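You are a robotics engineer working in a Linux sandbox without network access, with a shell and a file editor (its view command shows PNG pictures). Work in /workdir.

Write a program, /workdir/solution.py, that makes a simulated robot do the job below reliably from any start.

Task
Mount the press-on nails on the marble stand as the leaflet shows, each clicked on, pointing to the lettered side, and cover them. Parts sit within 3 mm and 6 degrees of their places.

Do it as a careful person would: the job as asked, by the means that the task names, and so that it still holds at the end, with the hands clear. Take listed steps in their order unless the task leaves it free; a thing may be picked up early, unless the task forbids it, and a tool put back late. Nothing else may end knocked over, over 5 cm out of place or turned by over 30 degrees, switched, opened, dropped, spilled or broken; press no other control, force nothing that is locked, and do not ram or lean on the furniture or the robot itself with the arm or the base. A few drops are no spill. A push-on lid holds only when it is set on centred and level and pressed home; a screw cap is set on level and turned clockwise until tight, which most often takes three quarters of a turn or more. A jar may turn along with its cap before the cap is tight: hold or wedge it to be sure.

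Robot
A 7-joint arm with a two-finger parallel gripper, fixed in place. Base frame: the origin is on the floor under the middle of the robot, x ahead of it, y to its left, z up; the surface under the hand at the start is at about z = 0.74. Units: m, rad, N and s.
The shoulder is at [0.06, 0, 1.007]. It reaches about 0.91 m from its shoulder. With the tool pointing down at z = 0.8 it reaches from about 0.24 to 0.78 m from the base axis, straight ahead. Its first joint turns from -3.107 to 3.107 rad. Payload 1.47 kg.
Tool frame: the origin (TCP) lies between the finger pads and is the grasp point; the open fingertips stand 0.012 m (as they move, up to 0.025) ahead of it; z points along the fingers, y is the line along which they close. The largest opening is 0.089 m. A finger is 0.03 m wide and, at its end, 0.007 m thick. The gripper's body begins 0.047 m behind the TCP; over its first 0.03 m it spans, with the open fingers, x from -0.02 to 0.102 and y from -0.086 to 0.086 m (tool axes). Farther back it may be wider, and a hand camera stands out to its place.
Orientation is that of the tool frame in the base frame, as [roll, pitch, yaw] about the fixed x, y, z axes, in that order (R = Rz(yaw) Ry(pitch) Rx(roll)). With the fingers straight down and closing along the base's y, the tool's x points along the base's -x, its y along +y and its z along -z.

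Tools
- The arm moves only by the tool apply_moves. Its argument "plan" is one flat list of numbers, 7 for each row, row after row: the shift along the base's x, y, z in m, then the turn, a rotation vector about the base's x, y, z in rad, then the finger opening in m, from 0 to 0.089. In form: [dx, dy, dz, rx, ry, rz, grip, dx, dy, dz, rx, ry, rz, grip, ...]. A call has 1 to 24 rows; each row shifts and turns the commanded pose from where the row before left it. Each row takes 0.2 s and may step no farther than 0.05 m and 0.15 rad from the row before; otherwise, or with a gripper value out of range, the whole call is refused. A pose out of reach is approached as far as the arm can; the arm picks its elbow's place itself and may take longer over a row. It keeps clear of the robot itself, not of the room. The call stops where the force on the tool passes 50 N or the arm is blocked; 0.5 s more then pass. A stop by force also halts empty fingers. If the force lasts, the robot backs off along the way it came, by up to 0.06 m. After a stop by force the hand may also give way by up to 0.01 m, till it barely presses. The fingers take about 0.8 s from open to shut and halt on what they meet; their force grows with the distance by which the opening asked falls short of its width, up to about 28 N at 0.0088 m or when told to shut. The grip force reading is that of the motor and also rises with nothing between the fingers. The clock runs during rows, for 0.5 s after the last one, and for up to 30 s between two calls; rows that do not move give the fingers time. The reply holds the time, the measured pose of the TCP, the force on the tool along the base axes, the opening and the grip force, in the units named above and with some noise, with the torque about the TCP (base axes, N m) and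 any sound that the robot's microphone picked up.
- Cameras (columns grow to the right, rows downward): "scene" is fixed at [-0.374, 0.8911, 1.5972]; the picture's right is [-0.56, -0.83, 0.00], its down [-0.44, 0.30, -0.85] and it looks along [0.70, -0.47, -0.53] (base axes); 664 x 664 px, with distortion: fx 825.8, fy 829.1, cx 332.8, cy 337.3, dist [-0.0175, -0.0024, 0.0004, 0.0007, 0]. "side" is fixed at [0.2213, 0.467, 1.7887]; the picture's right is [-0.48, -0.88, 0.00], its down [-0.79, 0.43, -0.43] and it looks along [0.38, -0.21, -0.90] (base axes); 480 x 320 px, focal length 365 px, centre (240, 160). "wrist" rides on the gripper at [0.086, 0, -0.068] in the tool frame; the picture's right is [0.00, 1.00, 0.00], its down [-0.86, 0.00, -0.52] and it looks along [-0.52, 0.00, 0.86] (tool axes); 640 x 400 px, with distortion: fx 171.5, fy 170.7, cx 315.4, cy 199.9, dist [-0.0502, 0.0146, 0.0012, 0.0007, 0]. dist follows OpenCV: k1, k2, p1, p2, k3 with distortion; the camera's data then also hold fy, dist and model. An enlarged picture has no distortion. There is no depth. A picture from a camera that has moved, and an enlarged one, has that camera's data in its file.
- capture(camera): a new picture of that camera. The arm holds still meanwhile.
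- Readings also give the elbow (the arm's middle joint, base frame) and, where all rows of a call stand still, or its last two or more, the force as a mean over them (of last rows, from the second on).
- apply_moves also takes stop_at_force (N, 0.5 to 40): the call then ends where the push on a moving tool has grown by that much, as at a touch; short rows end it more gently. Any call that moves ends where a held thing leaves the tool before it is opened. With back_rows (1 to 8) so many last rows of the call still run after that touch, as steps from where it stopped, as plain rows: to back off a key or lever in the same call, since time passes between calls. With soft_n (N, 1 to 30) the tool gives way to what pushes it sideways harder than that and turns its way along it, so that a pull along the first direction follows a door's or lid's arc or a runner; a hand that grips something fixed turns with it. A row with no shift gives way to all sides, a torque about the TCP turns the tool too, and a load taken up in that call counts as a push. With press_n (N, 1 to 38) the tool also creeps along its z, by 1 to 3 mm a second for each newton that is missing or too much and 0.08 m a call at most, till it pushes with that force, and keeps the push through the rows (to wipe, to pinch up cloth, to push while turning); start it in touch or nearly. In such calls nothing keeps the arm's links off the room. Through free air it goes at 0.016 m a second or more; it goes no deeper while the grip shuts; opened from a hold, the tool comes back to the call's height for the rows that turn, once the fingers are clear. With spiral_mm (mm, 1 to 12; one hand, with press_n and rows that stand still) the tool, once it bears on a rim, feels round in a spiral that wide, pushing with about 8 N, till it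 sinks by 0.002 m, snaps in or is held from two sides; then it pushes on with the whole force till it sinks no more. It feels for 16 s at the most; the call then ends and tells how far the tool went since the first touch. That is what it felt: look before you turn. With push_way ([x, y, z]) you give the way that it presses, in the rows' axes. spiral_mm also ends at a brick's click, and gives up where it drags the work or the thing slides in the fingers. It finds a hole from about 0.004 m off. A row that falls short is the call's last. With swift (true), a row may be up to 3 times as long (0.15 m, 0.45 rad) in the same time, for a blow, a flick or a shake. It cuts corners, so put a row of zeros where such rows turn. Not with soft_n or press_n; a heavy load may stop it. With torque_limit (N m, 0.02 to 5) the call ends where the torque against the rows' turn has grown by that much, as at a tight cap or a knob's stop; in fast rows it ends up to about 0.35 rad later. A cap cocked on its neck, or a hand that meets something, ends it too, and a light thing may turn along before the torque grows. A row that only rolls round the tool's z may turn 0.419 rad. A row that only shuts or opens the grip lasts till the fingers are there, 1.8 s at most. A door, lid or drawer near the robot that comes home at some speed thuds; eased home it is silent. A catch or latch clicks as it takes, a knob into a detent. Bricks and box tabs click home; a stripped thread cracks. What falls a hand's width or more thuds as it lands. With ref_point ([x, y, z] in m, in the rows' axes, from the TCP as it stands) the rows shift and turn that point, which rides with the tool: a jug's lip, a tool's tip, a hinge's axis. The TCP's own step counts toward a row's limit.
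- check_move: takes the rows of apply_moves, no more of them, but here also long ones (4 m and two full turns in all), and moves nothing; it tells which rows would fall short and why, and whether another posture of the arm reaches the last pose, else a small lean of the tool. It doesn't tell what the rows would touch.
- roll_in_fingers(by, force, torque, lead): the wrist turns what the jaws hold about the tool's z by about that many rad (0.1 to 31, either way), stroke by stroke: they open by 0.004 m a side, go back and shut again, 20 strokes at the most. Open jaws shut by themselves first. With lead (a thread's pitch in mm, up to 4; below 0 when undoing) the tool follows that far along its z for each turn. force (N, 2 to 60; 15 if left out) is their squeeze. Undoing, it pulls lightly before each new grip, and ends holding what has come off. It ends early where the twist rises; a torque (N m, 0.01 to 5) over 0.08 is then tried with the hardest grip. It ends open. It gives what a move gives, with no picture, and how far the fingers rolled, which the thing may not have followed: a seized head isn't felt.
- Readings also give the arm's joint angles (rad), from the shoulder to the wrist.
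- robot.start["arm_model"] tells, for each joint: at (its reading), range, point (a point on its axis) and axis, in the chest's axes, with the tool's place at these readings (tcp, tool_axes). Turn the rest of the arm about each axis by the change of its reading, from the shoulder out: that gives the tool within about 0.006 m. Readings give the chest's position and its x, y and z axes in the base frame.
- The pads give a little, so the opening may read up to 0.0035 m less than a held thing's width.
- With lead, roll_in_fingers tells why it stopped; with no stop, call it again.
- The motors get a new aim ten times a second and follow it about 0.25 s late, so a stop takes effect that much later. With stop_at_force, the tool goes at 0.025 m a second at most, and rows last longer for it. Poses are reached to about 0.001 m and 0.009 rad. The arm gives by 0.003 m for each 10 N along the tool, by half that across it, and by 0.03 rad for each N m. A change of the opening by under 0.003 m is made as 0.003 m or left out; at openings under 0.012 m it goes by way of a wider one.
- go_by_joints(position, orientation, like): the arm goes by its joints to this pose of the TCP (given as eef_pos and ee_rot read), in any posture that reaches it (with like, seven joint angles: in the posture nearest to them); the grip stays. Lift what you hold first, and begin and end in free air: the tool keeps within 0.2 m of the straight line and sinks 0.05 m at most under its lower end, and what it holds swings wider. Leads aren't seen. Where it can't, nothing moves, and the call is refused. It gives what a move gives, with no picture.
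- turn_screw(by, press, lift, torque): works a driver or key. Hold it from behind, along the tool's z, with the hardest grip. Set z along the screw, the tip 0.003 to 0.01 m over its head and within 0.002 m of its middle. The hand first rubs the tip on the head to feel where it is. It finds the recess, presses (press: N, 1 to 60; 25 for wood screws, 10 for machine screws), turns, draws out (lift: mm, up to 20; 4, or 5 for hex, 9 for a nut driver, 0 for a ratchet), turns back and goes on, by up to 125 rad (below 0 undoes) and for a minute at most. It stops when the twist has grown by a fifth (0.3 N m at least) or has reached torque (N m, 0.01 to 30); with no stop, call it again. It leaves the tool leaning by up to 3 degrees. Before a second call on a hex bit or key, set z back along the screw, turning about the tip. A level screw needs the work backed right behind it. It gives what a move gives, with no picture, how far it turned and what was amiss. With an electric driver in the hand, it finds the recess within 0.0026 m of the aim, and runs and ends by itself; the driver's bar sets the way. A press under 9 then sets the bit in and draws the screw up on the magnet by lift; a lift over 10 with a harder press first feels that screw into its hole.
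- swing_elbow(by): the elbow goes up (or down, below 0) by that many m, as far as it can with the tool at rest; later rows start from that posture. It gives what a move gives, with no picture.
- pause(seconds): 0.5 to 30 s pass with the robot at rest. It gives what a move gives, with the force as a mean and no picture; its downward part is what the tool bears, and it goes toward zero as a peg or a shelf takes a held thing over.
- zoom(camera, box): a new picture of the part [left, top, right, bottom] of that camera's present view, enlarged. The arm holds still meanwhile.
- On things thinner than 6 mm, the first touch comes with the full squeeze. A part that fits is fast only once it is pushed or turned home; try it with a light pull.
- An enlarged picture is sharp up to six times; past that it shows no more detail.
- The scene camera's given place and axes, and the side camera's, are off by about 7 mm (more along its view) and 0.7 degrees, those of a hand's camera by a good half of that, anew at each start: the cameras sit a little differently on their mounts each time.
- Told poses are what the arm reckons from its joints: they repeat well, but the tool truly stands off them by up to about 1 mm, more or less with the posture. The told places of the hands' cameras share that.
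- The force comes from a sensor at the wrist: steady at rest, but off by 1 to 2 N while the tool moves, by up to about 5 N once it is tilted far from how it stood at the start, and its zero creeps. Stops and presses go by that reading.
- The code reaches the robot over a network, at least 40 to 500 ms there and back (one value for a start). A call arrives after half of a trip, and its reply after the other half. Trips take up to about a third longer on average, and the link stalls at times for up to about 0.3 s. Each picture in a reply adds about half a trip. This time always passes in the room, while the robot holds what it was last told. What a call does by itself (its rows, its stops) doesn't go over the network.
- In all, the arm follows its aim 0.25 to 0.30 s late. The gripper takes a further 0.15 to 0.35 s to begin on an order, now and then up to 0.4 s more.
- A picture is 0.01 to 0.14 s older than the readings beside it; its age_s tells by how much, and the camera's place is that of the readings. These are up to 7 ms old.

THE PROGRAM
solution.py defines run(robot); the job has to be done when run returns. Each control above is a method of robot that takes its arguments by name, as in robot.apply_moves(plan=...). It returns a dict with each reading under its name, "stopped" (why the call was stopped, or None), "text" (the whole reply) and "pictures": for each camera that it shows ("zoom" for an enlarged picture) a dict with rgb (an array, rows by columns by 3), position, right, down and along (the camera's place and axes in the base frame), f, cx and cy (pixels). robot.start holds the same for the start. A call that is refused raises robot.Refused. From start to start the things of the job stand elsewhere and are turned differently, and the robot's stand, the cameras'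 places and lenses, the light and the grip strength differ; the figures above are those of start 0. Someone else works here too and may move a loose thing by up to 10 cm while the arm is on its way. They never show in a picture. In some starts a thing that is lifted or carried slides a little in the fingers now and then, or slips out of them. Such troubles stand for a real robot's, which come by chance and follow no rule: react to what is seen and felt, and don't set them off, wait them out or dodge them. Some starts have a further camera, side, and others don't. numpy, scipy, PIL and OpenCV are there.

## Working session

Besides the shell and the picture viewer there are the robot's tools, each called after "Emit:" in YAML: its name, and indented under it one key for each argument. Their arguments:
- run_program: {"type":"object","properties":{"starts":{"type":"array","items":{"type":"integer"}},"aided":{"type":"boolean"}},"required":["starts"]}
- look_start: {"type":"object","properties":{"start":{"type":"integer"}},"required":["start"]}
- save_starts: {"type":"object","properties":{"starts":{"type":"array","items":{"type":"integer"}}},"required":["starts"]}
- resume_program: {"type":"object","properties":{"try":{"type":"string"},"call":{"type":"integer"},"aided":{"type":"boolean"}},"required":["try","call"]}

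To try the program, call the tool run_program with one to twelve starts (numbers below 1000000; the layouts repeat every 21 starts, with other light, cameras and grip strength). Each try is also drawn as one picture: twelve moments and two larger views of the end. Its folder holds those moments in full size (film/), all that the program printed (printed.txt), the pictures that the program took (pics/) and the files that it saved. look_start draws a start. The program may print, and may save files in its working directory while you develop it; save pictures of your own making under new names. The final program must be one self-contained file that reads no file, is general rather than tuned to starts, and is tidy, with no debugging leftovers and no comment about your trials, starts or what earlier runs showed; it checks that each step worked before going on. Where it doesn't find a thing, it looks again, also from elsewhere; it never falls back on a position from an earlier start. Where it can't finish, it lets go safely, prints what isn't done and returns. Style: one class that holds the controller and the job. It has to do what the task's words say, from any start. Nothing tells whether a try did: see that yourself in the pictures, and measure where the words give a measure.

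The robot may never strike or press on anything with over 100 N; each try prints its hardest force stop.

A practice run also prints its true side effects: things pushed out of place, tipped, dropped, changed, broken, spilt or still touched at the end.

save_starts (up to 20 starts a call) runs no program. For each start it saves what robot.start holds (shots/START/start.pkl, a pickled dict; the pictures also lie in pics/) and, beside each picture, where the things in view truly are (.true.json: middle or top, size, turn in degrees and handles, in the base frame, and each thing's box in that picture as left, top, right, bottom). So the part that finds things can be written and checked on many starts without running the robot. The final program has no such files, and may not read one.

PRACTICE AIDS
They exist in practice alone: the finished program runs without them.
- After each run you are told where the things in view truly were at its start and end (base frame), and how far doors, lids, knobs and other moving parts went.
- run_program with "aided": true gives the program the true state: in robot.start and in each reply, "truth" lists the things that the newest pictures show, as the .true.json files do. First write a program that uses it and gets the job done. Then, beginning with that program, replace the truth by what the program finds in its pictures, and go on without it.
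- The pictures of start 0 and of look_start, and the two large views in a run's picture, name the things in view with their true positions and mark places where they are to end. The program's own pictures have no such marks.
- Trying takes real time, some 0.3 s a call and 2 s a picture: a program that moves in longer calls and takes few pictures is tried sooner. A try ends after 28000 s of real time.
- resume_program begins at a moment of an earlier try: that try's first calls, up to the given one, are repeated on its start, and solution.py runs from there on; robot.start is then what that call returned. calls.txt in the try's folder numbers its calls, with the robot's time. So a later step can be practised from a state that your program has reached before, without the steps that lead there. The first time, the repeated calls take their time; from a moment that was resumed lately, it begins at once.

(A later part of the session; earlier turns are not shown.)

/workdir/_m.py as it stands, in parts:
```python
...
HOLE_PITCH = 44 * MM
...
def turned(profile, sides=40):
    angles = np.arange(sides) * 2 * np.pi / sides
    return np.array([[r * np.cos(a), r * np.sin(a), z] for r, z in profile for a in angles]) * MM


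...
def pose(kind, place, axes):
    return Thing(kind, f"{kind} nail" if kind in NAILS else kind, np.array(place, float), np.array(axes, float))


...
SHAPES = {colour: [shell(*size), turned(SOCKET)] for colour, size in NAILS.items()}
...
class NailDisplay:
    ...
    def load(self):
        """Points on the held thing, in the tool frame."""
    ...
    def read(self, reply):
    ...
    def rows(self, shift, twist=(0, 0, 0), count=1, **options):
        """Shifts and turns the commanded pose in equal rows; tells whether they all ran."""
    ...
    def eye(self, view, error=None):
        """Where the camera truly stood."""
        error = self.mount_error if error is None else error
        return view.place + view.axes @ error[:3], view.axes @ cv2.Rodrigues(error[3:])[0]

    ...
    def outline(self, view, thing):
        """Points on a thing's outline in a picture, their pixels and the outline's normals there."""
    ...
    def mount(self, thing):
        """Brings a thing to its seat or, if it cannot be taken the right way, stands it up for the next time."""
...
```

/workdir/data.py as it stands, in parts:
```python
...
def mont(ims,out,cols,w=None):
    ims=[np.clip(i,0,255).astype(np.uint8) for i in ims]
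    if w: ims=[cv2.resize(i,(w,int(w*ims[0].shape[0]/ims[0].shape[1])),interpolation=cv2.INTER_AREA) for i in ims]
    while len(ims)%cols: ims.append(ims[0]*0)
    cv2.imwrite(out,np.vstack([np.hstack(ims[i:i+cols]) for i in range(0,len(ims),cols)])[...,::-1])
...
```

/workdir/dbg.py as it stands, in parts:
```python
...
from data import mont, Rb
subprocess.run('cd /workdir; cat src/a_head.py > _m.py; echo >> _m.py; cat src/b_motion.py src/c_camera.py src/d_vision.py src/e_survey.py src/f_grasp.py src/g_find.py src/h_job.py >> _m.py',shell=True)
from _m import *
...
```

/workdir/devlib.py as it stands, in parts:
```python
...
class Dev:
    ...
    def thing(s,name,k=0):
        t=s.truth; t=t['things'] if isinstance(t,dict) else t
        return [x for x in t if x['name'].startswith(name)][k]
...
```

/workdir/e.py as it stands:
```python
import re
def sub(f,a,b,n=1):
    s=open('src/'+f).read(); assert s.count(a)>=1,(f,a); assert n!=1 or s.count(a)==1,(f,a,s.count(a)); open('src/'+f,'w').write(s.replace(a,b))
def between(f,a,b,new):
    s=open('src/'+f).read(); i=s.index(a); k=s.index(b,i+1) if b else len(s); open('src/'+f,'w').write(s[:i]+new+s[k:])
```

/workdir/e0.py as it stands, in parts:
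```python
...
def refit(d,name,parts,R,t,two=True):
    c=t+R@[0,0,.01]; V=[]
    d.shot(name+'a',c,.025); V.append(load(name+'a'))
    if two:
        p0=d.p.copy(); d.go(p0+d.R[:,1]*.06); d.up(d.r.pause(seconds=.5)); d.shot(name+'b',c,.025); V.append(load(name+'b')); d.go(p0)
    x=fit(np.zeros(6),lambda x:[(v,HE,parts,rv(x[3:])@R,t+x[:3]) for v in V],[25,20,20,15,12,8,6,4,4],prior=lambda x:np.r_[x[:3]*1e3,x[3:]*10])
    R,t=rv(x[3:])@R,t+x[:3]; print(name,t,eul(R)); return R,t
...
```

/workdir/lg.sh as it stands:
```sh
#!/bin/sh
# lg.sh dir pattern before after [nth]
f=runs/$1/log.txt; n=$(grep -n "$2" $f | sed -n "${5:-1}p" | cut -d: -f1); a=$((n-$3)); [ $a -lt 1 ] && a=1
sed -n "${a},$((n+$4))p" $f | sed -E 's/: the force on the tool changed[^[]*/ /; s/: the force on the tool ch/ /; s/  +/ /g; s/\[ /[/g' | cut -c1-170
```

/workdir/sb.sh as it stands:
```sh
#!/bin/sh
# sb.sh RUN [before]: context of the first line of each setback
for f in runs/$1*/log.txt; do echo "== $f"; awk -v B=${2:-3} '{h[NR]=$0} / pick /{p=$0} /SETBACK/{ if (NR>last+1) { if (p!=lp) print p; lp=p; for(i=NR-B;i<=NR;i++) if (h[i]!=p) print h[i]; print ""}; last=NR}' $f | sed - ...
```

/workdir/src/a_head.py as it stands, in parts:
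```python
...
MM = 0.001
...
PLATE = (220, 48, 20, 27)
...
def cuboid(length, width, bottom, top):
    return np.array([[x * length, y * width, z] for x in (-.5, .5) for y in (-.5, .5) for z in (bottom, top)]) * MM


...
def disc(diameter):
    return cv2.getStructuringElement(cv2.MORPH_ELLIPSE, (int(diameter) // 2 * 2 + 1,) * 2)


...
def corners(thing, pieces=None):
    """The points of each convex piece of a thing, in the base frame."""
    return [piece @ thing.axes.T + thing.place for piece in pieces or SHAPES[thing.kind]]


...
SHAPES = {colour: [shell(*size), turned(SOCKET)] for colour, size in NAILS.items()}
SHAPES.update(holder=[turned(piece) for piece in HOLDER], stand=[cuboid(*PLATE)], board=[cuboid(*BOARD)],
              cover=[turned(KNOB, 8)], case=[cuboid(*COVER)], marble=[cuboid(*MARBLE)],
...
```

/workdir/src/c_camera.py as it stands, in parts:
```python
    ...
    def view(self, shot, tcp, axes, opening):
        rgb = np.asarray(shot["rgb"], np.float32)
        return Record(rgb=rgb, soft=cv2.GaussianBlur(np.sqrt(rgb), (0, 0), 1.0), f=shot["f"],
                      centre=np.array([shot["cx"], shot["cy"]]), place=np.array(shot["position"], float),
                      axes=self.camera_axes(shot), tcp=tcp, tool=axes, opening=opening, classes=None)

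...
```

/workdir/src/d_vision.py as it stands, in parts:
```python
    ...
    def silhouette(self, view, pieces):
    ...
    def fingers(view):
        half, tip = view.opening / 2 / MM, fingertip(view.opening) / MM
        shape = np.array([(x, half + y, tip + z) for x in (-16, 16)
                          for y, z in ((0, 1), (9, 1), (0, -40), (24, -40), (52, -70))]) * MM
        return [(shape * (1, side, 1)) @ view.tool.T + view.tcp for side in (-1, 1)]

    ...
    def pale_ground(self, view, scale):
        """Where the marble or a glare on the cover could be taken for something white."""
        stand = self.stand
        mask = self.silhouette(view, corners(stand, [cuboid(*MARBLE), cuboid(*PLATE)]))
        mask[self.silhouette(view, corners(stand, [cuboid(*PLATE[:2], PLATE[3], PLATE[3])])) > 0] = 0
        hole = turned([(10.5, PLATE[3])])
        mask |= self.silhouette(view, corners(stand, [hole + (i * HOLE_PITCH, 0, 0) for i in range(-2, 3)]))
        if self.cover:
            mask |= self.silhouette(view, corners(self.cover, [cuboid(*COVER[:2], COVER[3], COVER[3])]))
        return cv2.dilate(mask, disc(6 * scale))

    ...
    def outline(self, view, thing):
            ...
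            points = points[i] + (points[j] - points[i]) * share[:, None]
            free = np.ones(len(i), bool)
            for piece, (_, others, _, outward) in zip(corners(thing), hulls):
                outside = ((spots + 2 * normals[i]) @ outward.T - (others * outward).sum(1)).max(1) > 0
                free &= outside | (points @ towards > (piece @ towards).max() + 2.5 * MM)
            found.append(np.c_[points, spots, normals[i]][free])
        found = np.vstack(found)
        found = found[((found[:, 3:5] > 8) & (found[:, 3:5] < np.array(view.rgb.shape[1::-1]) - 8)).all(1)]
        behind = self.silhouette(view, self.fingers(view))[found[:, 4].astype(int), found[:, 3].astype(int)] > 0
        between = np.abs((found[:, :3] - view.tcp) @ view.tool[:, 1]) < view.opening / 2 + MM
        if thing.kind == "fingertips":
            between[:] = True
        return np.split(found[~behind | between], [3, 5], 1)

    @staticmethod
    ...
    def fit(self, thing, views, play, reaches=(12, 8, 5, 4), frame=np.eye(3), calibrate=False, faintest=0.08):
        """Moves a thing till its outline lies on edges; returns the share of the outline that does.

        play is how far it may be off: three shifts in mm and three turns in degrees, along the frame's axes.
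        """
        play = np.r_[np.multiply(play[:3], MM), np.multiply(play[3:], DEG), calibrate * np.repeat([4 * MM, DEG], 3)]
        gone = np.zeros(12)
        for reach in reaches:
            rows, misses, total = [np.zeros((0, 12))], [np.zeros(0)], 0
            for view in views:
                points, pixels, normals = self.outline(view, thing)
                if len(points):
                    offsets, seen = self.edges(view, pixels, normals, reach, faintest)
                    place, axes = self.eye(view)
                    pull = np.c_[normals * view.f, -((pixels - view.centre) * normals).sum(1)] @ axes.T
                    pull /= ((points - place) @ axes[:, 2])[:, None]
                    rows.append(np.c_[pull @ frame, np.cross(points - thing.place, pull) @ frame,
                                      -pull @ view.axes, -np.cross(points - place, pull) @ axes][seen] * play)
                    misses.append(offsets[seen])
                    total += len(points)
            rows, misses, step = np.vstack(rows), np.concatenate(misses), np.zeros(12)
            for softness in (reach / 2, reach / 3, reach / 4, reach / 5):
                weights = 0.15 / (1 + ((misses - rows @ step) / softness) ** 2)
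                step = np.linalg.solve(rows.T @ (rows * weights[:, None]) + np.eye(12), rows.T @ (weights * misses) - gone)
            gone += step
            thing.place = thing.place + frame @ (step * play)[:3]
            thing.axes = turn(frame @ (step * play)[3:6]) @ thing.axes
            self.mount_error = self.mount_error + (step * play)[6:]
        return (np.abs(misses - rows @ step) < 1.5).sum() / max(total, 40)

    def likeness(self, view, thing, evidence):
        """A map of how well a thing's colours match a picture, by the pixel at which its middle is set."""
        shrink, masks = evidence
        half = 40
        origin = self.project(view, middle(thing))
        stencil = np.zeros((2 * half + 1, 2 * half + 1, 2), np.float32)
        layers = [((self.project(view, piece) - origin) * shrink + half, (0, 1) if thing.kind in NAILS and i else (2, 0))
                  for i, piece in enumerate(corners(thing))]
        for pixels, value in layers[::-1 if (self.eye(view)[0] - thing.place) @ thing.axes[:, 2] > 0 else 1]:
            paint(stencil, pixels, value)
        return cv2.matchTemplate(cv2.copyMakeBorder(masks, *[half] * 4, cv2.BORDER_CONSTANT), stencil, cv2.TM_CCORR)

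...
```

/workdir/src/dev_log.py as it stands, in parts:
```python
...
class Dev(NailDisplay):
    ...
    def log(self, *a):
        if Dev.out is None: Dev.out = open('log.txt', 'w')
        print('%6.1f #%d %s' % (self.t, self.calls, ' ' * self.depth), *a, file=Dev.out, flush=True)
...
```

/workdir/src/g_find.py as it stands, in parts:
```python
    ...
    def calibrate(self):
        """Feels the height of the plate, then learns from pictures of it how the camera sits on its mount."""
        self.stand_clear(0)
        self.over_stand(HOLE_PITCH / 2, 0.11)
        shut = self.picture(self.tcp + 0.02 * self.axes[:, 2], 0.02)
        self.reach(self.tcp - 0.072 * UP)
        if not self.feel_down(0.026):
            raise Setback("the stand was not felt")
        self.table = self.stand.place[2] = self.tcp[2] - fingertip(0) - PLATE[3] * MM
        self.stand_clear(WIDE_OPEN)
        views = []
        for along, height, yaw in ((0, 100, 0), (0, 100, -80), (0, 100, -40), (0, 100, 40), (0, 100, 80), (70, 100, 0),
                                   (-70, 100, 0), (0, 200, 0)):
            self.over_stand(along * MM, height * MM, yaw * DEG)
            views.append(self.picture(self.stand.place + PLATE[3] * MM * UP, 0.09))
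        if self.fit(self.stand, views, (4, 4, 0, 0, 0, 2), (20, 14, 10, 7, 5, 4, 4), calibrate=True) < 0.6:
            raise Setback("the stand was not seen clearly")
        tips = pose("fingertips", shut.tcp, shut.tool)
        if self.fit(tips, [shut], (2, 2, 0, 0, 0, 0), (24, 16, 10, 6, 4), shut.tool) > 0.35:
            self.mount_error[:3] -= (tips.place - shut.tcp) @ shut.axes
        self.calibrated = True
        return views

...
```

View /workdir/start0/pics/000_scene.png

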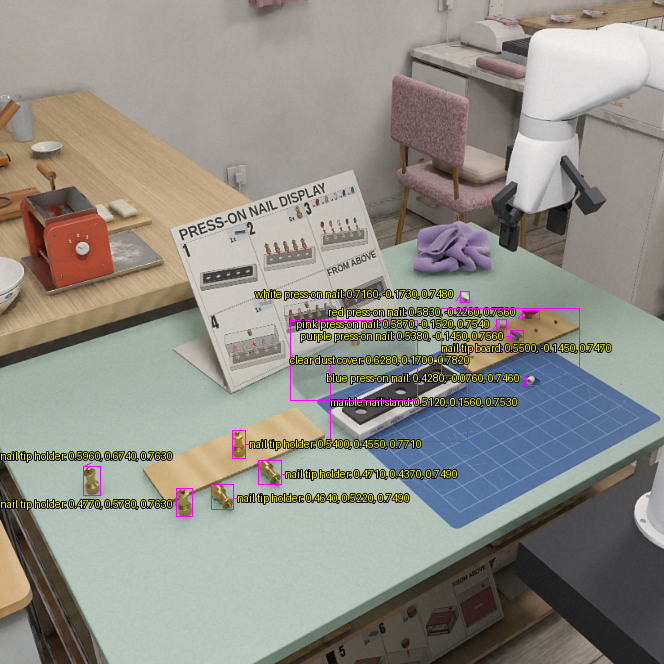

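```bash
cd /workdir; cat u8.py u9.py u11.py | head -120; ./sb.sh 017_start7 2 | head -70
```

```text
import pickle,numpy as np,cv2,sys
from scipy.optimize import least_squares
np.set_printoptions(suppress=True,linewidth=200,precision=2)
G=pickle.load(open('cal.pkl','rb')); MM=1e-3; DEG=np.pi/180
R=lambda v:cv2.Rodrigues(np.array(v,float))[0]
def proj(v,P,p):
    s=(P-v.place-v.axes@p[:3]*MM)@(v.axes@R(p[3:6]*DEG)); x=s[:,:2]/s[:,2:]
    return x*v.f*(1+p[6]/100)+v.centre,s[:,2]
def miss(d,place,axes,p):
    v,P,px,n=d[:4]; u,z=proj(v,P@axes.T+place,p); return ((u-px)*n).sum(1)*z/v.f/MM
def herr(g,p):
    E=[]
    for d in g['H']:
        v=d[0]; r=least_squares(lambda q:miss(d,d[4]+v.axes[:,:2]@q*MM,np.eye(3),p),[0,0]); E.append(r.x)
    return np.array(E)
for run,g in G.items():
    print(run[4:].ljust(8),end='')
    for tips,foc in ((0,0),(1,0),(0,1),(1,1)):
        def res(x):
            p=x[:7]; place=g['s'][0]+np.r_[x[7:9],0]*MM; axes=R([0,0,x[9]*DEG])@g['s'][1]
            r=[miss(d,place,axes,p)/np.sqrt(len(d[1]))*3 for d in g['D']]+[tips*miss(g['F'],g['F'][0].tcp,g['F'][0].tool,p)/np.sqrt(len(g['F'][1]))*5,p[:3]/4,p[3:6],[p[6]*(.7 if foc else 100)]]
            return np.concatenate(r)
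        r=least_squares(res,np.r_[g['m0']/np.repeat([MM,DEG],3),0,0,0,0]); p=r.x[:7]; E=herr(g,p)
        print('| c%4.1f f%5.2f t%4.1f H%5.1f%5.1f '%(r.cost,p[6],np.abs(miss(g['F'],g['F'][0].tcp,g['F'][0].tool,p)).mean(),*E.mean(0)),end='')
    print()
from u10 import *
ims=[]
for run,n in (('016_start5',120),('016_start0',149),('017_start6',None),('017_start12',None)):
    if n is None:
        m=re.search(r'note <cover \[([^]]*)\][^\n]*\n[^\n]*fit case \[v(\d+)\]',open('runs/'+run+'/log.txt').read()); j,v=load(run,int(m[2])); c=face(j,pose('cover',np.array(m[1].split(),float)*MM,turn(-np.pi/2*UP)),v,90)
    else:
        j,v=load(run,n); h=j.held; c=face(j,pose('cover',h.place,j.axes@hand_axes(np.pi/2).T),v,8)
    g=np.log(v.rgb.mean(2)+5); g=cv2.GaussianBlur(g,(0,0),.8)-cv2.GaussianBlur(g,(0,0),12); im=np.dstack([np.clip(128+g*900,0,255).astype(np.uint8)]*3)
    im=cv2.resize(im,None,fx=1.5,fy=1.5)
    for u in j.project(v,W[:,::5].reshape(-1,3)@c.axes.T+c.place): cv2.circle(im,tuple(np.round((u+.5)*1.5-.5).astype(int).tolist()),1,(255,0,0),-1)
    ims.append(im[100:520])
mont(ims,'m.png',2,960)
import u10
from u10 import *
S=[]
for run in ['016_start%d'%s for s in range(6)]+['017_start%d'%s for s in (8,9,10,11,13,14,15)]:
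    L=open('runs/'+run+'/log.txt').read()
    m=re.search(r'hold [^\n]*<cover[^\n]*\n[^\n]*in_hand v(\d+)',L); j,v=load(run,int(m[1])-1); h=j.held
    k=pose('cover',h.place,h.axes); j.fit(k,[v],(2,1,0,0,0,0),(20,12,8,6,5,4),j.axes)
    j,v=load(run,int(m[1]),j); c=face(j,pose('cover',k.place,j.axes@hand_axes(np.pi/2).T),v,8); S.append((j,v,k.place,c.axes))
def wires2(*dims):
    box=cuboid(*dims); out=[]
    for i in range(8):
        for bit,n in ((1,2),(2,2),(4,8)):
            if not i&bit: out.append(np.linspace(box[i],box[i|bit],n*10+2)[1:-1].reshape(n,10,3))
    return np.vstack(out)
T=np.array(list(product(np.arange(-.8,.9,.4),np.arange(-1.6,1.7,.4),np.arange(-1.5,1.6,.3))))
def total():
    t=0
    for j,v,p,a in S: t+=scores(j,v,p+np.c_[T[:,:2],0*T[:,0]]@a.T*MM,turn(T[:,2:]*DEG*UP)@a).max()
    return t/len(S)
for wall in (-1,-.5,0,.5,1,1.5,2,2.5,3,3.5,4):
    print(wall,end=' ')
    for top in (67,66,65,64,63):
        u10.W=wires2(228-2*wall,56-2*wall,0,top); print('%.3f'%total(),end=' ')
    print()
== runs/017_start7/log.txt
 725.8 #550 pick <holder [419.6 297.9 742. ] rpy[0. 0. 3.1] s0.84> grasp(w19.7 o31.7 tcp[419.6 297.9 776.5] lean-0 putNone c0.0)
 846.0 #649 feel_down 19.0 True [0. -0.5 -2.6] [0.7 -0.2 0.3]
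 846.0 #649 hold [2.13 0.11 33.57] w20.2 <holder [545.6 233.9 769. ] rpy[-0.1 0.1 -95.9] s0.84>
 848.1 #651 SETBACK the holder does not go in

 880.1 #677 pick <holder [423. 300.6 742. ] rpy[0. 0. -0.4] s0.77> grasp(w19.7 o31.7 tcp[423. 300.6 776.5] lean-0 putNone c0.2)
 991.8 #771 feel_down 19.0 True [-0.5 -0.4 -3.3] [0.6 -0.2 0.5]
 991.8 #771 hold [2.34 0.24 31.25] w19.4 <holder [544.9 235.4 769. ] rpy[0.1 0.3 -95.8] s0.77>
 993.9 #773 SETBACK the holder does not go in

1024.4 #797 pick <holder [422.9 299.8 742. ] rpy[0. 0. 2.2] s0.81> grasp(w19.7 o31.7 tcp[422.9 299.8 776.5] lean-0 putNone c0.2)
1138.8 #893 feel_down 19.0 True [0.3 -0.8 -2. ] [0.3 -0.5 0.2]
1138.8 #893 hold [1.91 -0.1 32.39] w20.2 <holder [544.5 234.3 769. ] rpy[0.4 0.3 -95.6] s0.81>
1140.9 #895 SETBACK the holder does not go in

1142.3 #896 set_aside 0
1144.8 #898 ! None stopped in row 1 [425.3 300.1 803. ] [0.6 -1.6 5.5] w6.5
1144.8 #898 SETBACK the hand met something on its way

1165.9 #916 pick <holder [419. 299.4 742. ] rpy[0. 0. 2.4] s0.82> grasp(w19.7 o31.7 tcp[419. 299.4 776.5] lean-0 putNone c0.3)
1272.1 #1006 feel_down 19.0 True [0.7 0. -2.6] [0. 0.1 0.3]
1272.1 #1006 hold [0.21 0.05 32.66] w20.2 <holder [546. 235.1 769. ] rpy[0.2 0.1 -96.1] s0.82>
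1274.2 #1008 SETBACK the holder does not go in

1304.3 #1030 pick <holder [422.6 299.5 742. ] rpy[0. 0. -1.6] s0.82> grasp(w19.7 o31.7 tcp[422.6 299.5 776.5] lean-0 putNone c0.0)
1419.6 #1130 feel_down 19.0 True [0.4 -0.4 -2.1] [0.6 -0.1 0. ]
1419.6 #1130 hold [0.6 0.02 34.38] w19.4 <holder [545.8 234.9 769. ] rpy[-0. 0. -96.1] s0.82>
1421.6 #1132 SETBACK the holder does not go in

1455.7 #1158 pick <holder [421.2 300.3 742. ] rpy[0. 0. 0.3] s0.83> grasp(w19.7 o31.7 tcp[421.2 300.3 776.5] lean-0 putNone c0.1)
1571.8 #1251 feel_down 19.0 True [0.3 -0.2 -2.2] [0.4 0.4 0.2]
1571.8 #1251 hold [2.26 0.06 32.97] w20.2 <holder [545.4 233.3 769. ] rpy[-0.4 -0.1 -96.3] s0.83>
1573.8 #1253 SETBACK the holder does not go in

1606.0 #1279 pick <holder [422. 299.8 742. ] rpy[0. 0. -0.3] s0.78> grasp(w19.7 o31.7 tcp[422. 299.8 776.5] lean-0 putNone c0.2)
1721.9 #1379 feel_down 19.0 True [0.7 0.1 -2. ] [0.4 0.1 0.5]
1721.9 #1379 hold [1.73 0.29 33.63] w20.2 <holder [546.3 234.5 769. ] rpy[-0.1 0.2 -95.8] s0.78>
1724.0 #1381 SETBACK the holder does not go in

1755.6 #1405 pick <holder [422.5 300.3 742. ] rpy[0. 0. -6.3] s0.80> grasp(w19.7 o31.7 tcp[422.5 300.3 776.5] lean-0 putNone c0.2)
1869.5 #1503 feel_down 19.0 True [0.6 0.3 -2.1] [0.5 -0.1 0.2]
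1869.5 #1503 hold [0.9 -0.12 33.3 ] w20.2 <holder [546.2 234.3 769. ] rpy[-0.2 -0.2 -96.1] s0.80>
1871.5 #1505 SETBACK the holder does not go in

1901.6 #1529 pick <holder [421.7 300.4 742. ] rpy[0. 0. -2.7] s0.74> grasp(w19.7 o31.7 tcp[421.7 300.4 776.5] lean-0 putNone c0.1)
2019.0 #1629 feel_down 19.0 True [1. 0.5 -2. ] [0.1 0.2 0.6]
2019.0 #1629 hold [2.38 0.02 33.04] w20.2 <holder [546.6 234.9 769. ] rpy[-0.3 -0.2 -96.4] s0.74>
2021.1 #1631 SETBACK the holder does not go in
```

```bash
cd /workdir; ./lg.sh 017_start7 "SETBACK the holder does not go in" 62 0 1 | head -45; grep -n "mount \[" runs/017_start7/log.txt; grep -n fingertips runs/017_start7/log.txt
```

```text
 758.0 #573 -> <holder [544.4 229.9 762. ] rpy[0. 0. -95.9] s0.00> cpu 0.1
 762.9 #575 reach 5s [547.7 229.1 809.1] err [-0.13 0.24 0.13] [0.08 -0.15 0.28]
 762.9 #575 line_up -2
 762.9 #576 fit stand [v86] s0.66 d [0.47 3.45 0. ] [0. 0. -0.14]
 762.9 #577 hold [1.92 0.4 34.2 ] w20.2 <holder [544.8 230. 775.1] rpy[0.3 0.1 -95.6] s0.84>
 762.9 #577 in_hand v87 [0.74 0.76 0.75 0.34 0.43] [-0.49 -0.06 0. ] [-0. -0.2 0. ]
 762.9 #577 -> <holder [545.1 233.3 762. ] rpy[0. 0. -96.] s0.00> cpu 0.1
 765.6 #579 reach 3s [548. 232.6 805.6] err [0.17 -0.29 0.12] [-0.19 0.12 -0.09]
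 768.1 #580 ! None stopped in row 9: the force on the too [548.6 232.8 802.5] [0.8 -0.5 0.7] w20.2
 771.0 #582 ! None stopped in row 5: the force on the too [548.4 232.2 802.3] [0.5 -0.7 0.7] w20.2
 772.2 #583 feel_down 19.0 True [0.2 -0.1 -3.4] [0.5 -0.2 0.5]
 772.2 #583 hold [1.95 0.4 33.42] w20.2 <holder [545.4 232.8 769. ] rpy[-0.1 -0.2 -96.1] s0.84>
 774.3 #585 line_up -2
 774.3 #586 fit stand [v88] s0.65 d [-0.07 0.17 0. ] [0. 0. 0.06]
 774.3 #587 hold [1.92 0.44 33.42] w20.2 <holder [545.2 232.7 774.4] rpy[-0.6 -0.2 -96.1] s0.84>
 774.3 #587 in_hand v89 [0.78 0.78 0.8 0.32 0.37] [-0.03 0.04 -0. ] [-0. 0.5 0. ]
 774.3 #587 -> <holder [544.9 233.5 762. ] rpy[0. 0. -96.] s0.00> cpu 0.1
 777.0 #589 reach 3s [547.6 232.8 804.8] err [-0.06 0.13 0.67] [0.11 0.15 -0.16]
 779.4 #590 ! None stopped in row 9: the force on the too [548.2 233. 802.3] [0.5 -0.3 0.7] w20.2
 782.4 #592 ! None stopped in row 6: the force on the too [547.9 232.8 802.3] [0.6 -0.4 0.6] w20.2
 783.6 #593 feel_down 19.0 True [0.5 0. -3.2] [0.7 -0.1 0.4]
 783.6 #593 hold [1.92 0.44 33.4 ] w20.2 <holder [545.3 233.8 769. ] rpy[-0.2 0.2 -96.1] s0.84>
 785.7 #595 line_up -2
 785.7 #596 fit stand [v90] s0.66 d [-0.14 0.38 0. ] [0. 0. -0.02]
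 785.7 #597 hold [2.38 0.52 33.4 ] w20.2 <holder [544.6 233.4 774.9] rpy[0.5 0.1 -96.1] s0.84>
 785.7 #597 in_hand v91 [0.77 0.75 0.78 0.32 0.54] [0.46 0.08 0. ] [0. -0.7 -0. ]
 785.7 #597 -> <holder [544.8 233.9 762. ] rpy[0. 0. -96.] s0.00> cpu 0.1
 792.9 #603 reach 7s [549.3 232.9 804.8] err [-0.21 0.33 -0.66] [-0.22 -0.12 -0.13]
 795.1 #604 ! None stopped in row 8: the force on the too [549.6 233.4 802.3] [0.6 -0.3 0.9] w20.2
 798.0 #606 ! None stopped in row 5: the force on the too [549.8 233.2 802.2] [0.5 -0.3 0.4] w20.2
 799.2 #607 feel_down 19.0 True [0.8 0.1 -1.9] [0.5 0. 0.1]
 799.2 #607 hold [2.39 0.52 33.33] w20.2 <holder [546.5 234.1 769. ] rpy[0.1 -0.2 -96.1] s0.84>
 801.3 #609 line_up -2
 801.3 #610 fit stand [v92] s0.67 d [-0.06 0. 0. ] [0. 0. -0.01]
 801.3 #611 hold [2.64 -0.06 33.33] w20.2 <holder [545.6 233.3 774.5] rpy[0.8 -0.2 -96.1] s0.84>
 801.3 #611 in_hand v93 [0.68 0.68 0.69 0.3 0.55] [0.25 -0.58 0. ] [0. -0.7 -0. ]
 801.3 #611 -> <holder [544.8 233.9 762. ] rpy[0. 0. -96.] s0.00> cpu 0.2
 808.4 #617 reach 7s [548. 233.6 804.6] err [-0.38 -0.49 0.37] [0.04 -0.54 0.38]
 810.7 #618 ! None stopped in row 8: the force on the too [548.3 233.3 802.4] [0.8 -0.3 0.5] w20.2
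 813.7 #620 ! None stopped in row 6: the force on the too [548.8 233.6 802.4] [0.8 -0.4 1. ] w20.2
 814.9 #621 feel_down 19.0 True [1.1 0.4 -2.6] [0.9 -0.5 0.6]
 814.9 #621 hold [2.63 -0.06 33.56] w20.2 <holder [544.8 233.9 769. ] rpy[0.5 0.1 -95.6] s0.84>
 816.9 #623 line_up -2
 816.9 #624 fit stand [v94] s0.65 d [0.03 0.05 0. ] [0. 0. -0.03]
 816.9 #625 hold [2.55 0.22 33.56] w20.2 <holder [544.6 233.9 774.9] rpy[0.4 0.1 -95.6] s0.84>
7:  37.1 #34    fit stand [v1 v2 v3 ..] s0.93 d [-1.59  2.77  0.  ] [0.  0.  0.8] mount [ 2.04 -0.43 -8.6   0.12 -0.14  0.31]
13: 101.5 #78     fit stand [v9 v10 v11 ..] s0.83 d [-0.99  0.1   0.  ] [0.   0.   0.16] mount [  4.04  -0.48 -10.15   0.07  -0.4    0.12]
14: 101.5 #78     fit fingertips [v8] s0.54 d [-0.64 -0.8   0.  ] [0. 0. 0.]
```

```bash
cd /workdir; cat > w1.py <<'E'
from dbg import *
import _m
_m.SHAPES['hole']=[turned([(10.5,27)])]
ims=[]
for run,n in (('017_start7',86),('017_start7',87),('017_start7',85),('017_start7',9)):
    j,v=load(run,n)
    holes=[pose('hole',j.stand.place+j.stand.axes@(i*HOLE_PITCH,0,0),np.eye(3)) for i in range(-2,3)]
    im=np.clip(v.rgb*j.balance,0,255).astype(np.uint8).copy()
    for t in holes+[j.stand,j.held]:
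        if t is None: continue
        for u in j.outline(v,t)[1][::2]: cv2.circle(im,tuple(np.round(u).astype(int).tolist()),1,(255,0,255),-1)
    ims.append(im); print(im.shape)
mont(ims,'m.png',2,800)
E
python3 w1.py
```

```text
(397, 640, 3)
(397, 640, 3)
(397, 640, 3)
(397, 640, 3)
```

View /workdir/m.png

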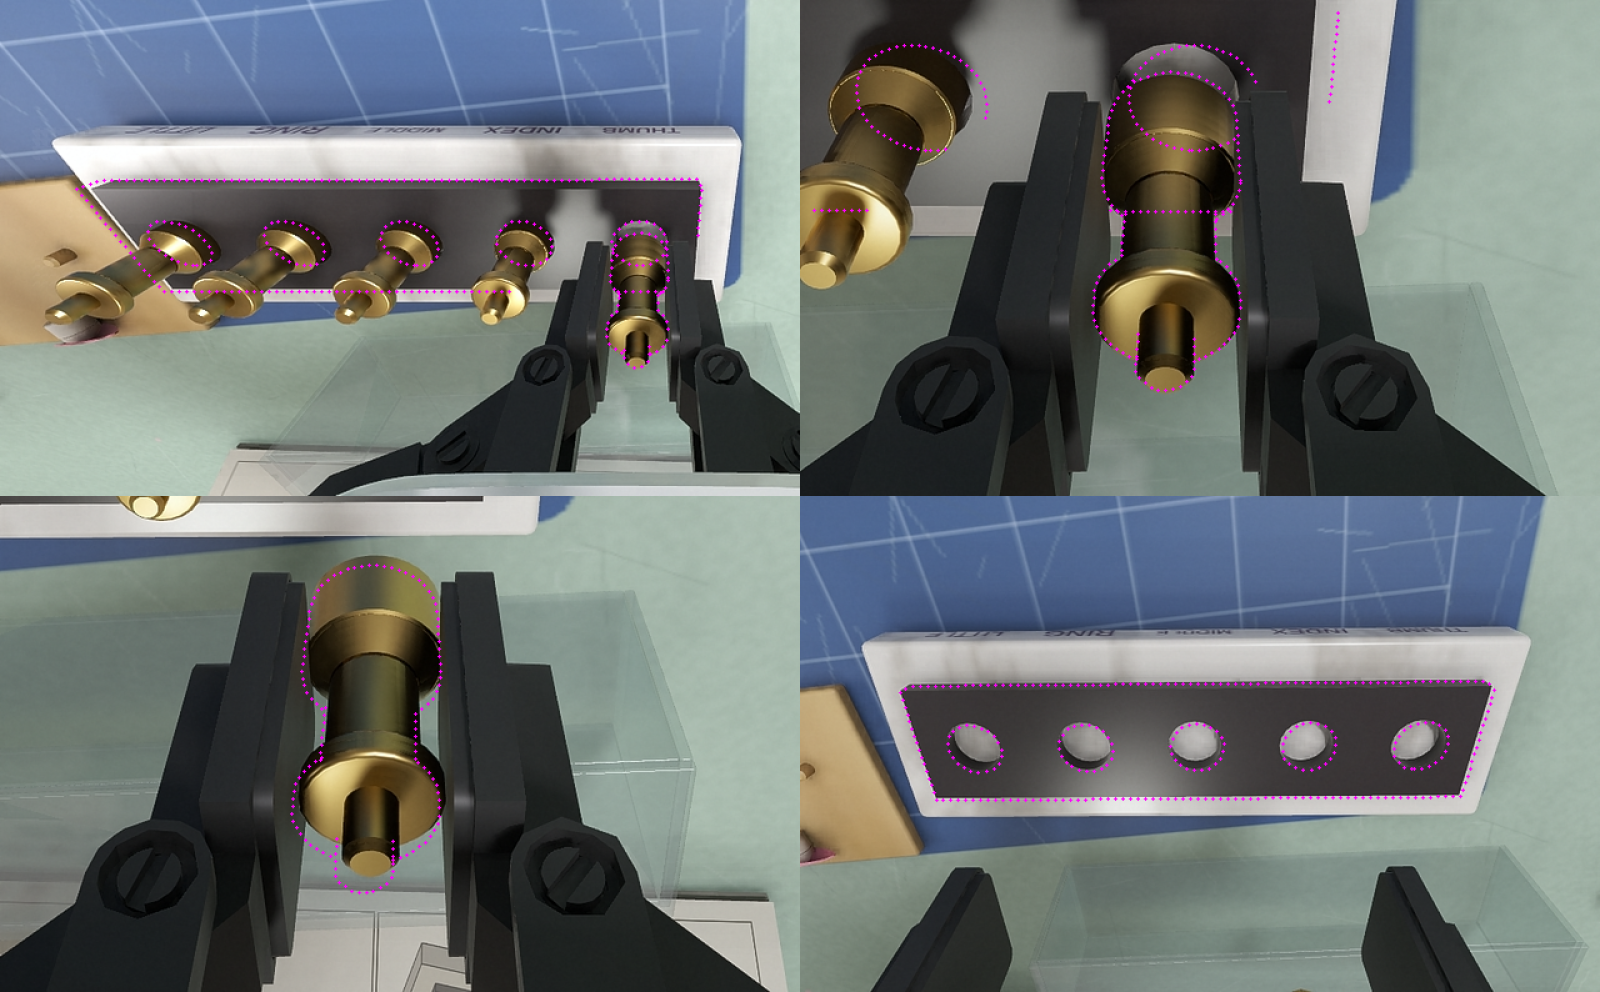

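```bash
cd /workdir; for f in runs/01[4-7]*/log.txt; do awk -v F=$f '{h[NR]=$0} /slipped out/{ if (NR>last+3) { print F; for(i=NR-3;i<=NR;i++) print h[i]; }; last=NR}' $f; done | sed -E 's/: the force on the too//; s/  +/ /g; s/\[ /[/g' | cut -c1-190
```

```text
runs/014_start0/log.txt
 419.2 #293 hold [-22.44 0.02 45.84] w18.0 <holder [594.7 673. 740.2] rpy[0. 0. -1.4] s0.80>
 420.6 #294 set_aside -0.6632
 423.7 #296 ! None the held thing left the tool; the commanded pose is now the measured one [580.1 630.8 842.8] [0.9 0.7 0.8] w0.0
 423.7 #296 SETBACK the holder slipped out of the fingers
runs/014_start0/log.txt
1211.5 #861 let_go
1212.9 #862 set_aside 0
1215.1 #864 ! None the held thing left the tool; the commanded pose is now the measured one [431.3 252.1 832.2] [0. -0.1 -0.1] w0.0
1215.1 #864 SETBACK the red nail slipped out of the fingers
runs/014_start1/log.txt
 518.5 #410 hold [-1.59 0.03 29.53] w19.6 <holder [732.1 351.5 740.3] rpy[0. 0. 10.] s0.83>
 519.8 #411 set_aside -0.1745
 526.0 #416 ! None the held thing left the tool; the commanded pose is now the measured one [498.7 249.8 814.2] [0.5 -0.3 -0.2] w0.0
 526.0 #416 SETBACK the holder slipped out of the fingers
runs/014_start1/log.txt
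1214.7 #971 hold [-0.72 0.01 35.04] w19.6 <holder [421.6 -19.9 739.6] rpy[-0.1 -0. -116.7] s0.67>
1215.9 #972 insert 0
1217.4 #973 ! None the held thing left the tool; the commanded pose is now the measured one [486. 41.7 834.2] [0.2 -0.4 -0.5] w0.0
1217.4 #973 SETBACK the holder slipped out of the fingers
runs/014_start2/log.txt
 298.6 #190 hold [-0.39 0.19 34.54] w20.0 <holder [517.7 284.3 748. ] rpy[-0.4 -0.3 0.1] s0.83>
 300.3 #191 insert 2
 308.8 #196 ! None the held thing left the tool; the commanded pose is now the measured one [540.3 -84.9 867. ] [-0.8 -2.1 -0.3] w0.0
 308.8 #196 SETBACK the holder slipped out of the fingers
runs/014_start2/log.txt
2881.4 #1840 hold [-0.33 0.05 28.64] w15.6 <red [390.5 141. 740. ] rpy[0. 0. -179.5] s0.89>
2883.0 #1841 insert -2
2886.2 #1843 ! None the held thing left the tool; the commanded pose is now the measured one [413.3 130.6 804.9] [0. -0.6 -1.5] w0.0
2886.2 #1843 SETBACK the red nail slipped out of the fingers
runs/016_start0/log.txt
 551.2 #389 hold [-23.13 -0.15 39.18] w18.0 <holder [490.1 436.5 750.1] rpy[92.1 -41.3 -92.4] s0.84>
 552.6 #390 set_aside -1.012
 556.8 #392 ! None the held thing left the tool; the comm [413.2 397. 798.1] [0.4 0.1 0. ] w0.0
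 556.8 #392 SETBACK the holder slipped out of the fingers
runs/016_start0/log.txt
1143.3 #825 hold [-2.65 2.07 33.17] w26.0 <blue [426.7 -68.8 747.8] rpy[-95.8 -1.7 -160.7] s0.94>
1144.7 #826 set_aside 0.4538
1147.0 #827 ! None the held thing left the tool; the comm [427.4 -52.8 792.9] [0.2 2.1 0.4] w0.0
1147.0 #827 SETBACK the blue nail slipped out of the fingers
runs/016_start1/log.txt
 424.4 #337 hold [0.25 -0.05 34.95] w19.6 <holder [420.9 220. 740.2] rpy[-0.1 0.1 -141.1] s0.77>
 425.7 #338 insert 0
 427.4 #339 ! None the held thing left the tool; the comm [453.3 189.5 817.4] [0. -0.2 0.1] w0.0
 427.4 #339 SETBACK the holder slipped out of the fingers
runs/016_start1/log.txt
 465.6 #372 reach 2s [463.8 503.9 769.8] err [0.14 0.41 0.12] [-0.08 -0.1 0.08]
 467.0 #373 hold [-21.12 -0.2 41.26] w18.0 <holder [505.7 500.8 750.3] rpy[92. -4.1 -94.9] s0.85>
 468.5 #374 ! None stopped in row 3: the held thing left [463.7 504.4 795.2] [0.5 -0.5 -0.2] w0.0
 468.5 #374 SETBACK the holder slipped out of the fingers
runs/016_start1/log.txt
 619.4 #488 hold [11.67 0.09 45.41] w17.5 <holder [499.2 374.3 750.4] rpy[92.3 33. -92.9] s0.90>
 620.7 #489 set_aside 0.6632
 621.5 #490 ! None the held thing left the tool; the comm [455.5 377.3 792.8] [0.2 -0.5 -0.4] w0.0
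 621.5 #490 SETBACK the holder slipped out of the fingers
runs/016_start1/log.txt
 766.8 #605 hold [-0.39 0.06 34.47] w19.6 <holder [419.3 300.5 740.5] rpy[-0.4 -0.1 -149.3] s0.85>
 768.1 #606 insert -2
 769.8 #607 ! None the held thing left the tool; the comm [480.2 248.3 831.6] [0.8 -1. -0.6] w0.0
 769.8 #607 SETBACK the holder slipped out of the fingers
runs/016_start1/log.txt
 811.6 #641 hold [-20.56 -0.08 42.43] w18.0 <holder [488.3 266.5 749.1] rpy[77.9 3.8 97. ] s0.83>
 812.8 #642 set_aside -0.8727
 817.1 #644 ! None the held thing left the tool; the comm [450.2 237.9 806. ] [0.9 -0.8 -0.5] w0.0
 817.1 #644 SETBACK the holder slipped out of the fingers
runs/016_start2/log.txt
 948.4 #600 hold [-0.53 -0.19 28.3 ] w15.6 <red [419.6 -217.9 739.8] rpy[0. 0. 89.7] s0.87>
 950.0 #601 insert -2
 951.0 #602 ! None the held thing left the tool; the comm [419.1 -217. 793.4] [-0.1 -0.2 -0.3] w0.0
 951.0 #602 SETBACK the red nail slipped out of the fingers
runs/016_start2/log.txt
1061.8 #671 hold [-3.67 2.38 34.14] w29.9 <pink [394.4 -50.4 747. ] rpy[-91.2 -2.1 148.9] s0.83>
1063.5 #672 set_aside 0.4538
1068.2 #675 ! None the held thing left the tool; the comm [382.3 -54.5 809.2] [-0.5 -1.2 -0.4] w0.0
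1068.2 #675 SETBACK the pink nail slipped out of the fingers
runs/016_start3/log.txt
 696.5 #560 hold [0.26 -0.1 27.92] w15.6 <red [588.2 -222.5 749.5] rpy[0. 0. -73.5] s0.81>
 697.7 #561 insert -2
 702.3 #564 ! None the held thing left the tool; the comm [564.3 -8.5 852.3] [-1.1 1.3 0. ] w0.0
 702.3 #564 SETBACK the red nail slipped out of the fingers
runs/017_start10/log.txt
 660.4 #460 hold [0.34 0.1 28.44] w15.5 <red [677.4 -142.7 740.3] rpy[0. 0. -77.] s0.92>
 661.8 #461 insert -2
 665.2 #463 ! None the held thing left the tool; the comm [636.5 -26.9 857. ] [-0.2 0.6 0.5] w0.0
 665.2 #463 SETBACK the red nail slipped out of the fingers
runs/017_start10/log.txt
1753.5 #1247 hold [0.3 -0.15 94.74] w16.1 <cover [387.1 258.2 740. ] rpy[0. 0. -55.2] s0.84>
1754.9 #1248 insert 0
1759.4 #1251 ! None the held thing left the tool; the comm [408.8 160.4 920.7] [-0.3 0.1 0.5] w0.0
1759.4 #1251 SETBACK the cover slipped out of the fingers
runs/017_start12/log.txt
 306.6 #202 in_hand v43 [0.84 0.83 0.83 0.35 0.31] [0.04 0.58 0. ] [0. -1.2 0. ]
 306.6 #202 -> <holder [550.7 -19.6 759.9] rpy[0. 0. -85.1] s0.00> cpu 0.1
 310.2 #203 ! None stopped in row 4: the held thing left [551.4 -20.1 821.7] [-0.2 0.1 0.1] w0.0
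 310.2 #203 SETBACK the holder slipped out of the fingers
runs/017_start13/log.txt
1163.6 #942 hold [0.26 -0.1 28.51] w12.5 <blue [389.9 -181.3 740.3] rpy[0. 0. 59.6] s0.88>
1164.8 #943 insert 2
1168.7 #945 ! None the held thing left the tool; the comm [446. -139.9 826.4] [-0.2 0.6 1.2] w0.0
1168.7 #945 SETBACK the blue nail slipped out of the fingers
runs/017_start13/log.txt
1259.6 #1013 hold [-2.85 2.2 33.51] w26.1 <blue [362.9 -106.6 747.1] rpy[-91.7 -1.1 30. ] s0.88>
1260.9 #1014 set_aside 0.4538
1268.2 #1018 ! None the held thing left the tool; the comm [366. -44.9 793.5] [0. -0.3 -0.1] w0.0
1268.2 #1018 SETBACK the blue nail slipped out of the fingers
runs/017_start14/log.txt
 675.6 #512 hold [0.55 0.19 34.25] w19.6 <holder [389.2 339.7 740. ] rpy[0.1 -0.3 80.2] s0.85>
 676.9 #513 insert -2
 681.1 #515 ! thud the held thing left the tool; the comm [456.1 123.2 860.3] [1.2 -1.3 0.5] w0.0
 681.1 #515 SETBACK the holder slipped out of the fingers
runs/017_start14/log.txt
1039.1 #792 hold [-0.33 0.16 28.42] w15.5 <red [389.5 -260.6 740.4] rpy[0. 0. 120.] s0.81>
1040.4 #793 insert -2
1046.5 #797 ! None the held thing left the tool; the comm [332.7 -43.5 833.6] [0.4 -0.6 0.5] w0.0
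1046.5 #797 SETBACK the red nail slipped out of the fingers
runs/017_start17/log.txt
 213.9 #177 insert 2
 216.4 #179 REFUSED go_by_joints it found no way there; nothing [1.28 0.2 -0.81 2.43 -0.13 0.26 -2.23] [2.15 -0.33 -1.88 2.34 -0.75 0.54 -2.09] [0.51 0.2 0.84] [0.53 0.13 0.85]
 219.1 #181 ! None the held thing left the tool; the comm [537.7 140.9 893.8] [1.4 -0.9 0.2] w0.0
 219.1 #181 SETBACK the holder slipped out of the fingers
runs/017_start17/log.txt
 401.6 #323 hold [-13.99 0.01 50.55] w17.0 <holder [733.4 456.4 739.1] rpy[0. 0. -0.1] s0.88>
 402.8 #324 set_aside -0.384
 408.6 #328 ! None the held thing left the tool; the comm [420.6 383.6 834.5] [-0.2 0.7 -0.1] w0.0
 408.6 #328 SETBACK the holder slipped out of the fingers
runs/017_start17/log.txt
1081.0 #902 hold [-0.46 0.02 27.64] w13.7 <white [645. -290.5 739.9] rpy[0. 0. 11.9] s0.86>
1082.2 #903 insert 0
1083.1 #904 ! None the held thing left the tool; the comm [644.8 -289.7 792.6] [0.3 -0.3 0.5] w0.0
1083.1 #904 SETBACK the white nail slipped out of the fingers
```

```bash
cd /workdir; cp -r src src_v2; cat > p1.py <<'E'
from e import *
# A: joint calibration
sub('c_camera.py',"opening=opening, classes=None)","opening=opening, classes=None, anchor=None)")
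sub('d_vision.py','''        play is how far it may be off: three shifts in mm and three turns in degrees, along the frame's axes.
''','''        play is how far it may be off: three shifts in mm and three turns in degrees, along the frame's axes.
        A picture with an anchor shows that fixed thing instead, and only tells of the camera's mount.
''')
sub('d_vision.py',"points, pixels, normals = self.outline(view, thing)\n                if len(points):","points, pixels, normals = self.outline(view, view.anchor or thing)\n                if len(points):")
sub('d_vision.py','''                    rows.append(np.c_[pull @ frame, np.cross(points - thing.place, pull) @ frame,
                                      -pull @ view.axes, -np.cross(points - place, pull) @ axes][seen] * play)
''','''                    own = np.c_[pull @ frame, np.cross(points - thing.place, pull) @ frame] * (view.anchor is None)
                    rows.append(np.c_[own, -pull @ view.axes, -np.cross(points - place, pull) @ axes][seen] * play)
''')
between('g_find.py','        tips = pose("fingertips"','        self.calibrated = True','''        shut.anchor, tips = (pose("fingertips", shut.tcp, shut.tool) for _ in range(2))
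        if self.fit(tips, [Record(**{**vars(shut), "anchor": None})], (2, 2, 0, 0, 0, 0), (24, 16, 10, 6, 4), shut.tool) > 0.35:
            self.mount_error[:3] -= (tips.place - shut.tcp) @ shut.axes
            self.fit(self.stand, views + [shut], (4, 4, 0, 0, 0, 2), (14, 10, 7, 5, 4, 4), calibrate=True)
''')
sub('g_find.py','''        shut.anchor, tips = (pose("fingertips", shut.tcp, shut.tool) for _ in range(2))
        if self.fit(tips, [Record(**{**vars(shut), "anchor": None})], (2, 2, 0, 0, 0, 0), (24, 16, 10, 6, 4), shut.tool) > 0.35:
            self.mount_error[:3] -= (tips.place - shut.tcp) @ shut.axes
''','''        tips = pose("fingertips", shut.tcp, shut.tool)
        if self.fit(tips, [shut], (2, 2, 0, 0, 0, 0), (24, 16, 10, 6, 4), shut.tool) > 0.35:
            self.mount_error[:3] -= (tips.place - shut.tcp) @ shut.axes
            shut.anchor = pose("fingertips", shut.tcp, shut.tool)
''')
# C: masks, multi-start fit
sub('d_vision.py','''        behind = self.silhouette(view, self.fingers(view))[found[:, 4].astype(int), found[:, 3].astype(int)] > 0
        between = np.abs((found[:, :3] - view.tcp) @ view.tool[:, 1]) < view.opening / 2 + MM
        if thing.kind == "fingertips":
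            between[:] = True
        return np.split(found[~behind | between], [3, 5], 1)
''','''        at = found[:, 4].astype(int), found[:, 3].astype(int)
        beside = np.abs((found[:, :3] - view.tcp) @ view.tool[:, 1]) > view.opening / 2 + MM
        hidden = (self.silhouette(view, self.fingers(view))[at] > 0) & beside & (thing.kind != "fingertips")
        if self.held and self.held.kind != thing.kind:
            hidden |= cv2.dilate(self.silhouette(view, corners(self.held)), disc(9))[at] > 0
        return np.split(found[~hidden], [3, 5], 1)
''')
sub('d_vision.py','''    def likeness(self''','''    def refit(self, thing, view, play, frame):
        """The best of several fits that begin a little to each side of a thing's known pose."""
        starts = [(0, 0)] + [far * np.array(way) for far in (2, 4) for way in ((1, 0), (-1, 0), (0, 1), (0, -1))]
        guesses = [pose(thing.kind, thing.place + frame[:, :2] @ start * MM, thing.axes) for start in starts]
        for guess in guesses:
            guess.share = self.fit(guess, [view], play, (12, 8, 6, 5, 4), frame)
        return max(guesses, key=lambda guess: guess.share - 15 * np.linalg.norm(guess.place - thing.place))

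    def likeness(self''')
sub('a_head.py','stand=[cuboid(*PLATE)], board','hole=[turned([(10.5, PLATE[3])])],\n              stand=[cuboid(*PLATE)], board')
sub('c_camera.py','xxx','xxx') if 0 else None
sub('d_vision.py','''        hole = turned([(10.5, PLATE[3])])
        mask |= self.silhouette(view, corners(stand, [hole + (i * HOLE_PITCH, 0, 0) for i in range(-2, 3)]))
''','''        mask |= self.silhouette(view, corners(stand, [SHAPES["hole"][0] + (i * HOLE_PITCH, 0, 0) for i in range(-2, 3)]))
''')
E
python3 p1.py; cat > w2.py <<'E'
from dbg import *
from u7 import things
import re
# local hole / holder fits in all in-hand pictures at the rim
for run in ['016_start%d'%s for s in range(6)]+['017_start%d'%s for s in range(6,18)]:
    L=open('runs/'+run+'/log.txt').read(); j=None; out=[]; last=None
    for m in re.finditer(r'line_up (-?\d)\n[^\n]*\n[^\n]*hold [^\n]*<(\w+) \[([^]]*)\][^\n]*\n[^\n]*in_hand v(\d+)',L):
        seat,kind,p,n=int(m[1]),m[2],np.array(m[3].split(),float),int(m[4])
        if kind!='holder' or p[2]>790: continue
        if last==seat: continue
        last=seat
        j,v=load(run,n,j); j.held.place=p*MM
        h=pose('hole',j.stand.place+j.stand.axes@(seat*HOLE_PITCH,0,0),j.stand.axes); r=j.refit(h,v,(2,2,0,0,0,0),j.stand.axes)
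        d=(r.place-h.place)@j.stand.axes/MM; out.append('%2d s%.2f %4.1f %4.1f'%(seat,r.share,d[0],d[1]))
    print(run[4:].ljust(8),' | '.join(out))
E
python3 w2.py
```

```text
start0    2 s0.93  1.3  0.0 |  1 s0.88 -0.0 -0.0 |  0 s0.87 -0.0  0.0 | -1 s0.88 -0.1 -0.0 | -2 s0.91 -0.8 -0.1
start1    2 s0.92  0.3 -0.0 |  1 s0.94  0.1  0.0 |  0 s0.91 -0.1  0.1 | -1 s0.89 -0.4  0.0 | -2 s0.91 -0.4 -0.0
start2    2 s0.91  0.8  0.2 |  1 s0.87  0.1  0.3 |  0 s0.91 -0.0  0.2 | -1 s0.92 -0.1  0.1 | -2 s0.85  0.1  0.1
start3    2 s0.81  0.1  0.1 |  1 s0.81 -0.0  0.1 |  0 s0.96 -0.1  0.2 | -1 s0.95 -0.7  0.2 | -2 s0.85 -2.4  0.2
start4    2 s0.93 -0.5  0.1 |  1 s0.96 -0.3  0.1 |  0 s0.95 -0.3  0.1 | -1 s0.94 -0.4 -0.0 | -2 s0.95 -0.5 -0.1
start5    2 s0.91 -0.1  0.2 |  1 s0.95 -0.0  0.1 |  0 s0.97 -0.0  0.1 | -1 s0.89 -0.1  0.1 | -2 s0.94 -0.3  0.2
start6    2 s0.96  5.1  0.2 |  1 s0.88  1.9  0.3 |  0 s0.95  1.4  0.2 | -1 s0.93 -0.6  0.0 | -2 s0.97  1.6 -0.1
start7    2 s0.98  0.3  0.1 |  1 s1.00 -1.7 -0.1 |  0 s0.96 -1.4 -0.0 | -1 s0.96 -1.6 -0.2 | -2 s0.82  3.1 -0.3
start8    2 s0.98  0.7  0.0 |  1 s0.82 -0.1 -0.0 |  0 s0.89 -0.2  0.1 | -1 s0.93 -0.1  0.0 | -2 s0.94 -0.5  0.1
start9    2 s0.91  0.5 -0.0 |  1 s0.96 -0.1  0.1 |  0 s0.90 -0.3 -0.0 | -1 s0.98 -0.3  0.1 | -2 s0.85 -0.2  0.0
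start10   2 s0.95  0.0  0.0 |  1 s0.84  0.0  0.1 |  0 s0.88 -0.1  0.1 | -1 s0.84 -0.2 -0.0 | -2 s0.86 -0.5  0.1
start11   2 s0.92  0.5  0.0 |  1 s0.81 -0.1  0.1 |  0 s0.92 -0.1  0.1 | -1 s0.90 -0.0  0.0 | -2 s0.90 -0.4 -0.1
start12   2 s0.92  0.4  0.1 |  1 s0.96  0.0  0.1 |  0 s0.95 -0.0  0.1 | -1 s0.92 -0.1  0.0
start13   2 s0.93  0.1 -0.1 |  1 s0.98  0.0  0.0 |  0 s0.87 -0.0  0.0 | -1 s0.93 -0.1  0.0 | -2 s0.96 -0.5  0.0
start14   2 s0.89 -0.1  0.2 |  1 s1.00 -0.1  0.1 |  0 s0.95 -0.2  0.1 | -1 s0.87 -0.2  0.1 | -2 s0.81 -0.2  0.1
start15   2 s0.91  0.1  0.1 |  1 s0.92  0.0  0.0 |  0 s0.91 -0.1  0.1 | -1 s0.88 -0.2  0.1 | -2 s0.90 -0.5 -0.1
start16   2 s0.98  4.3  0.1 |  1 s0.86  1.9  0.0 |  0 s0.86  1.5  0.1 | -1 s0.79  0.4  0.1 | -2 s0.84 -0.2 -0.0
start17   2 s0.96 -0.0  0.1 |  1 s0.95 -0.1  0.1 |  0 s0.98 -0.1  0.1 | -1 s0.96 -0.2  0.0 | -2 s0.96 -0.6  0.1
```

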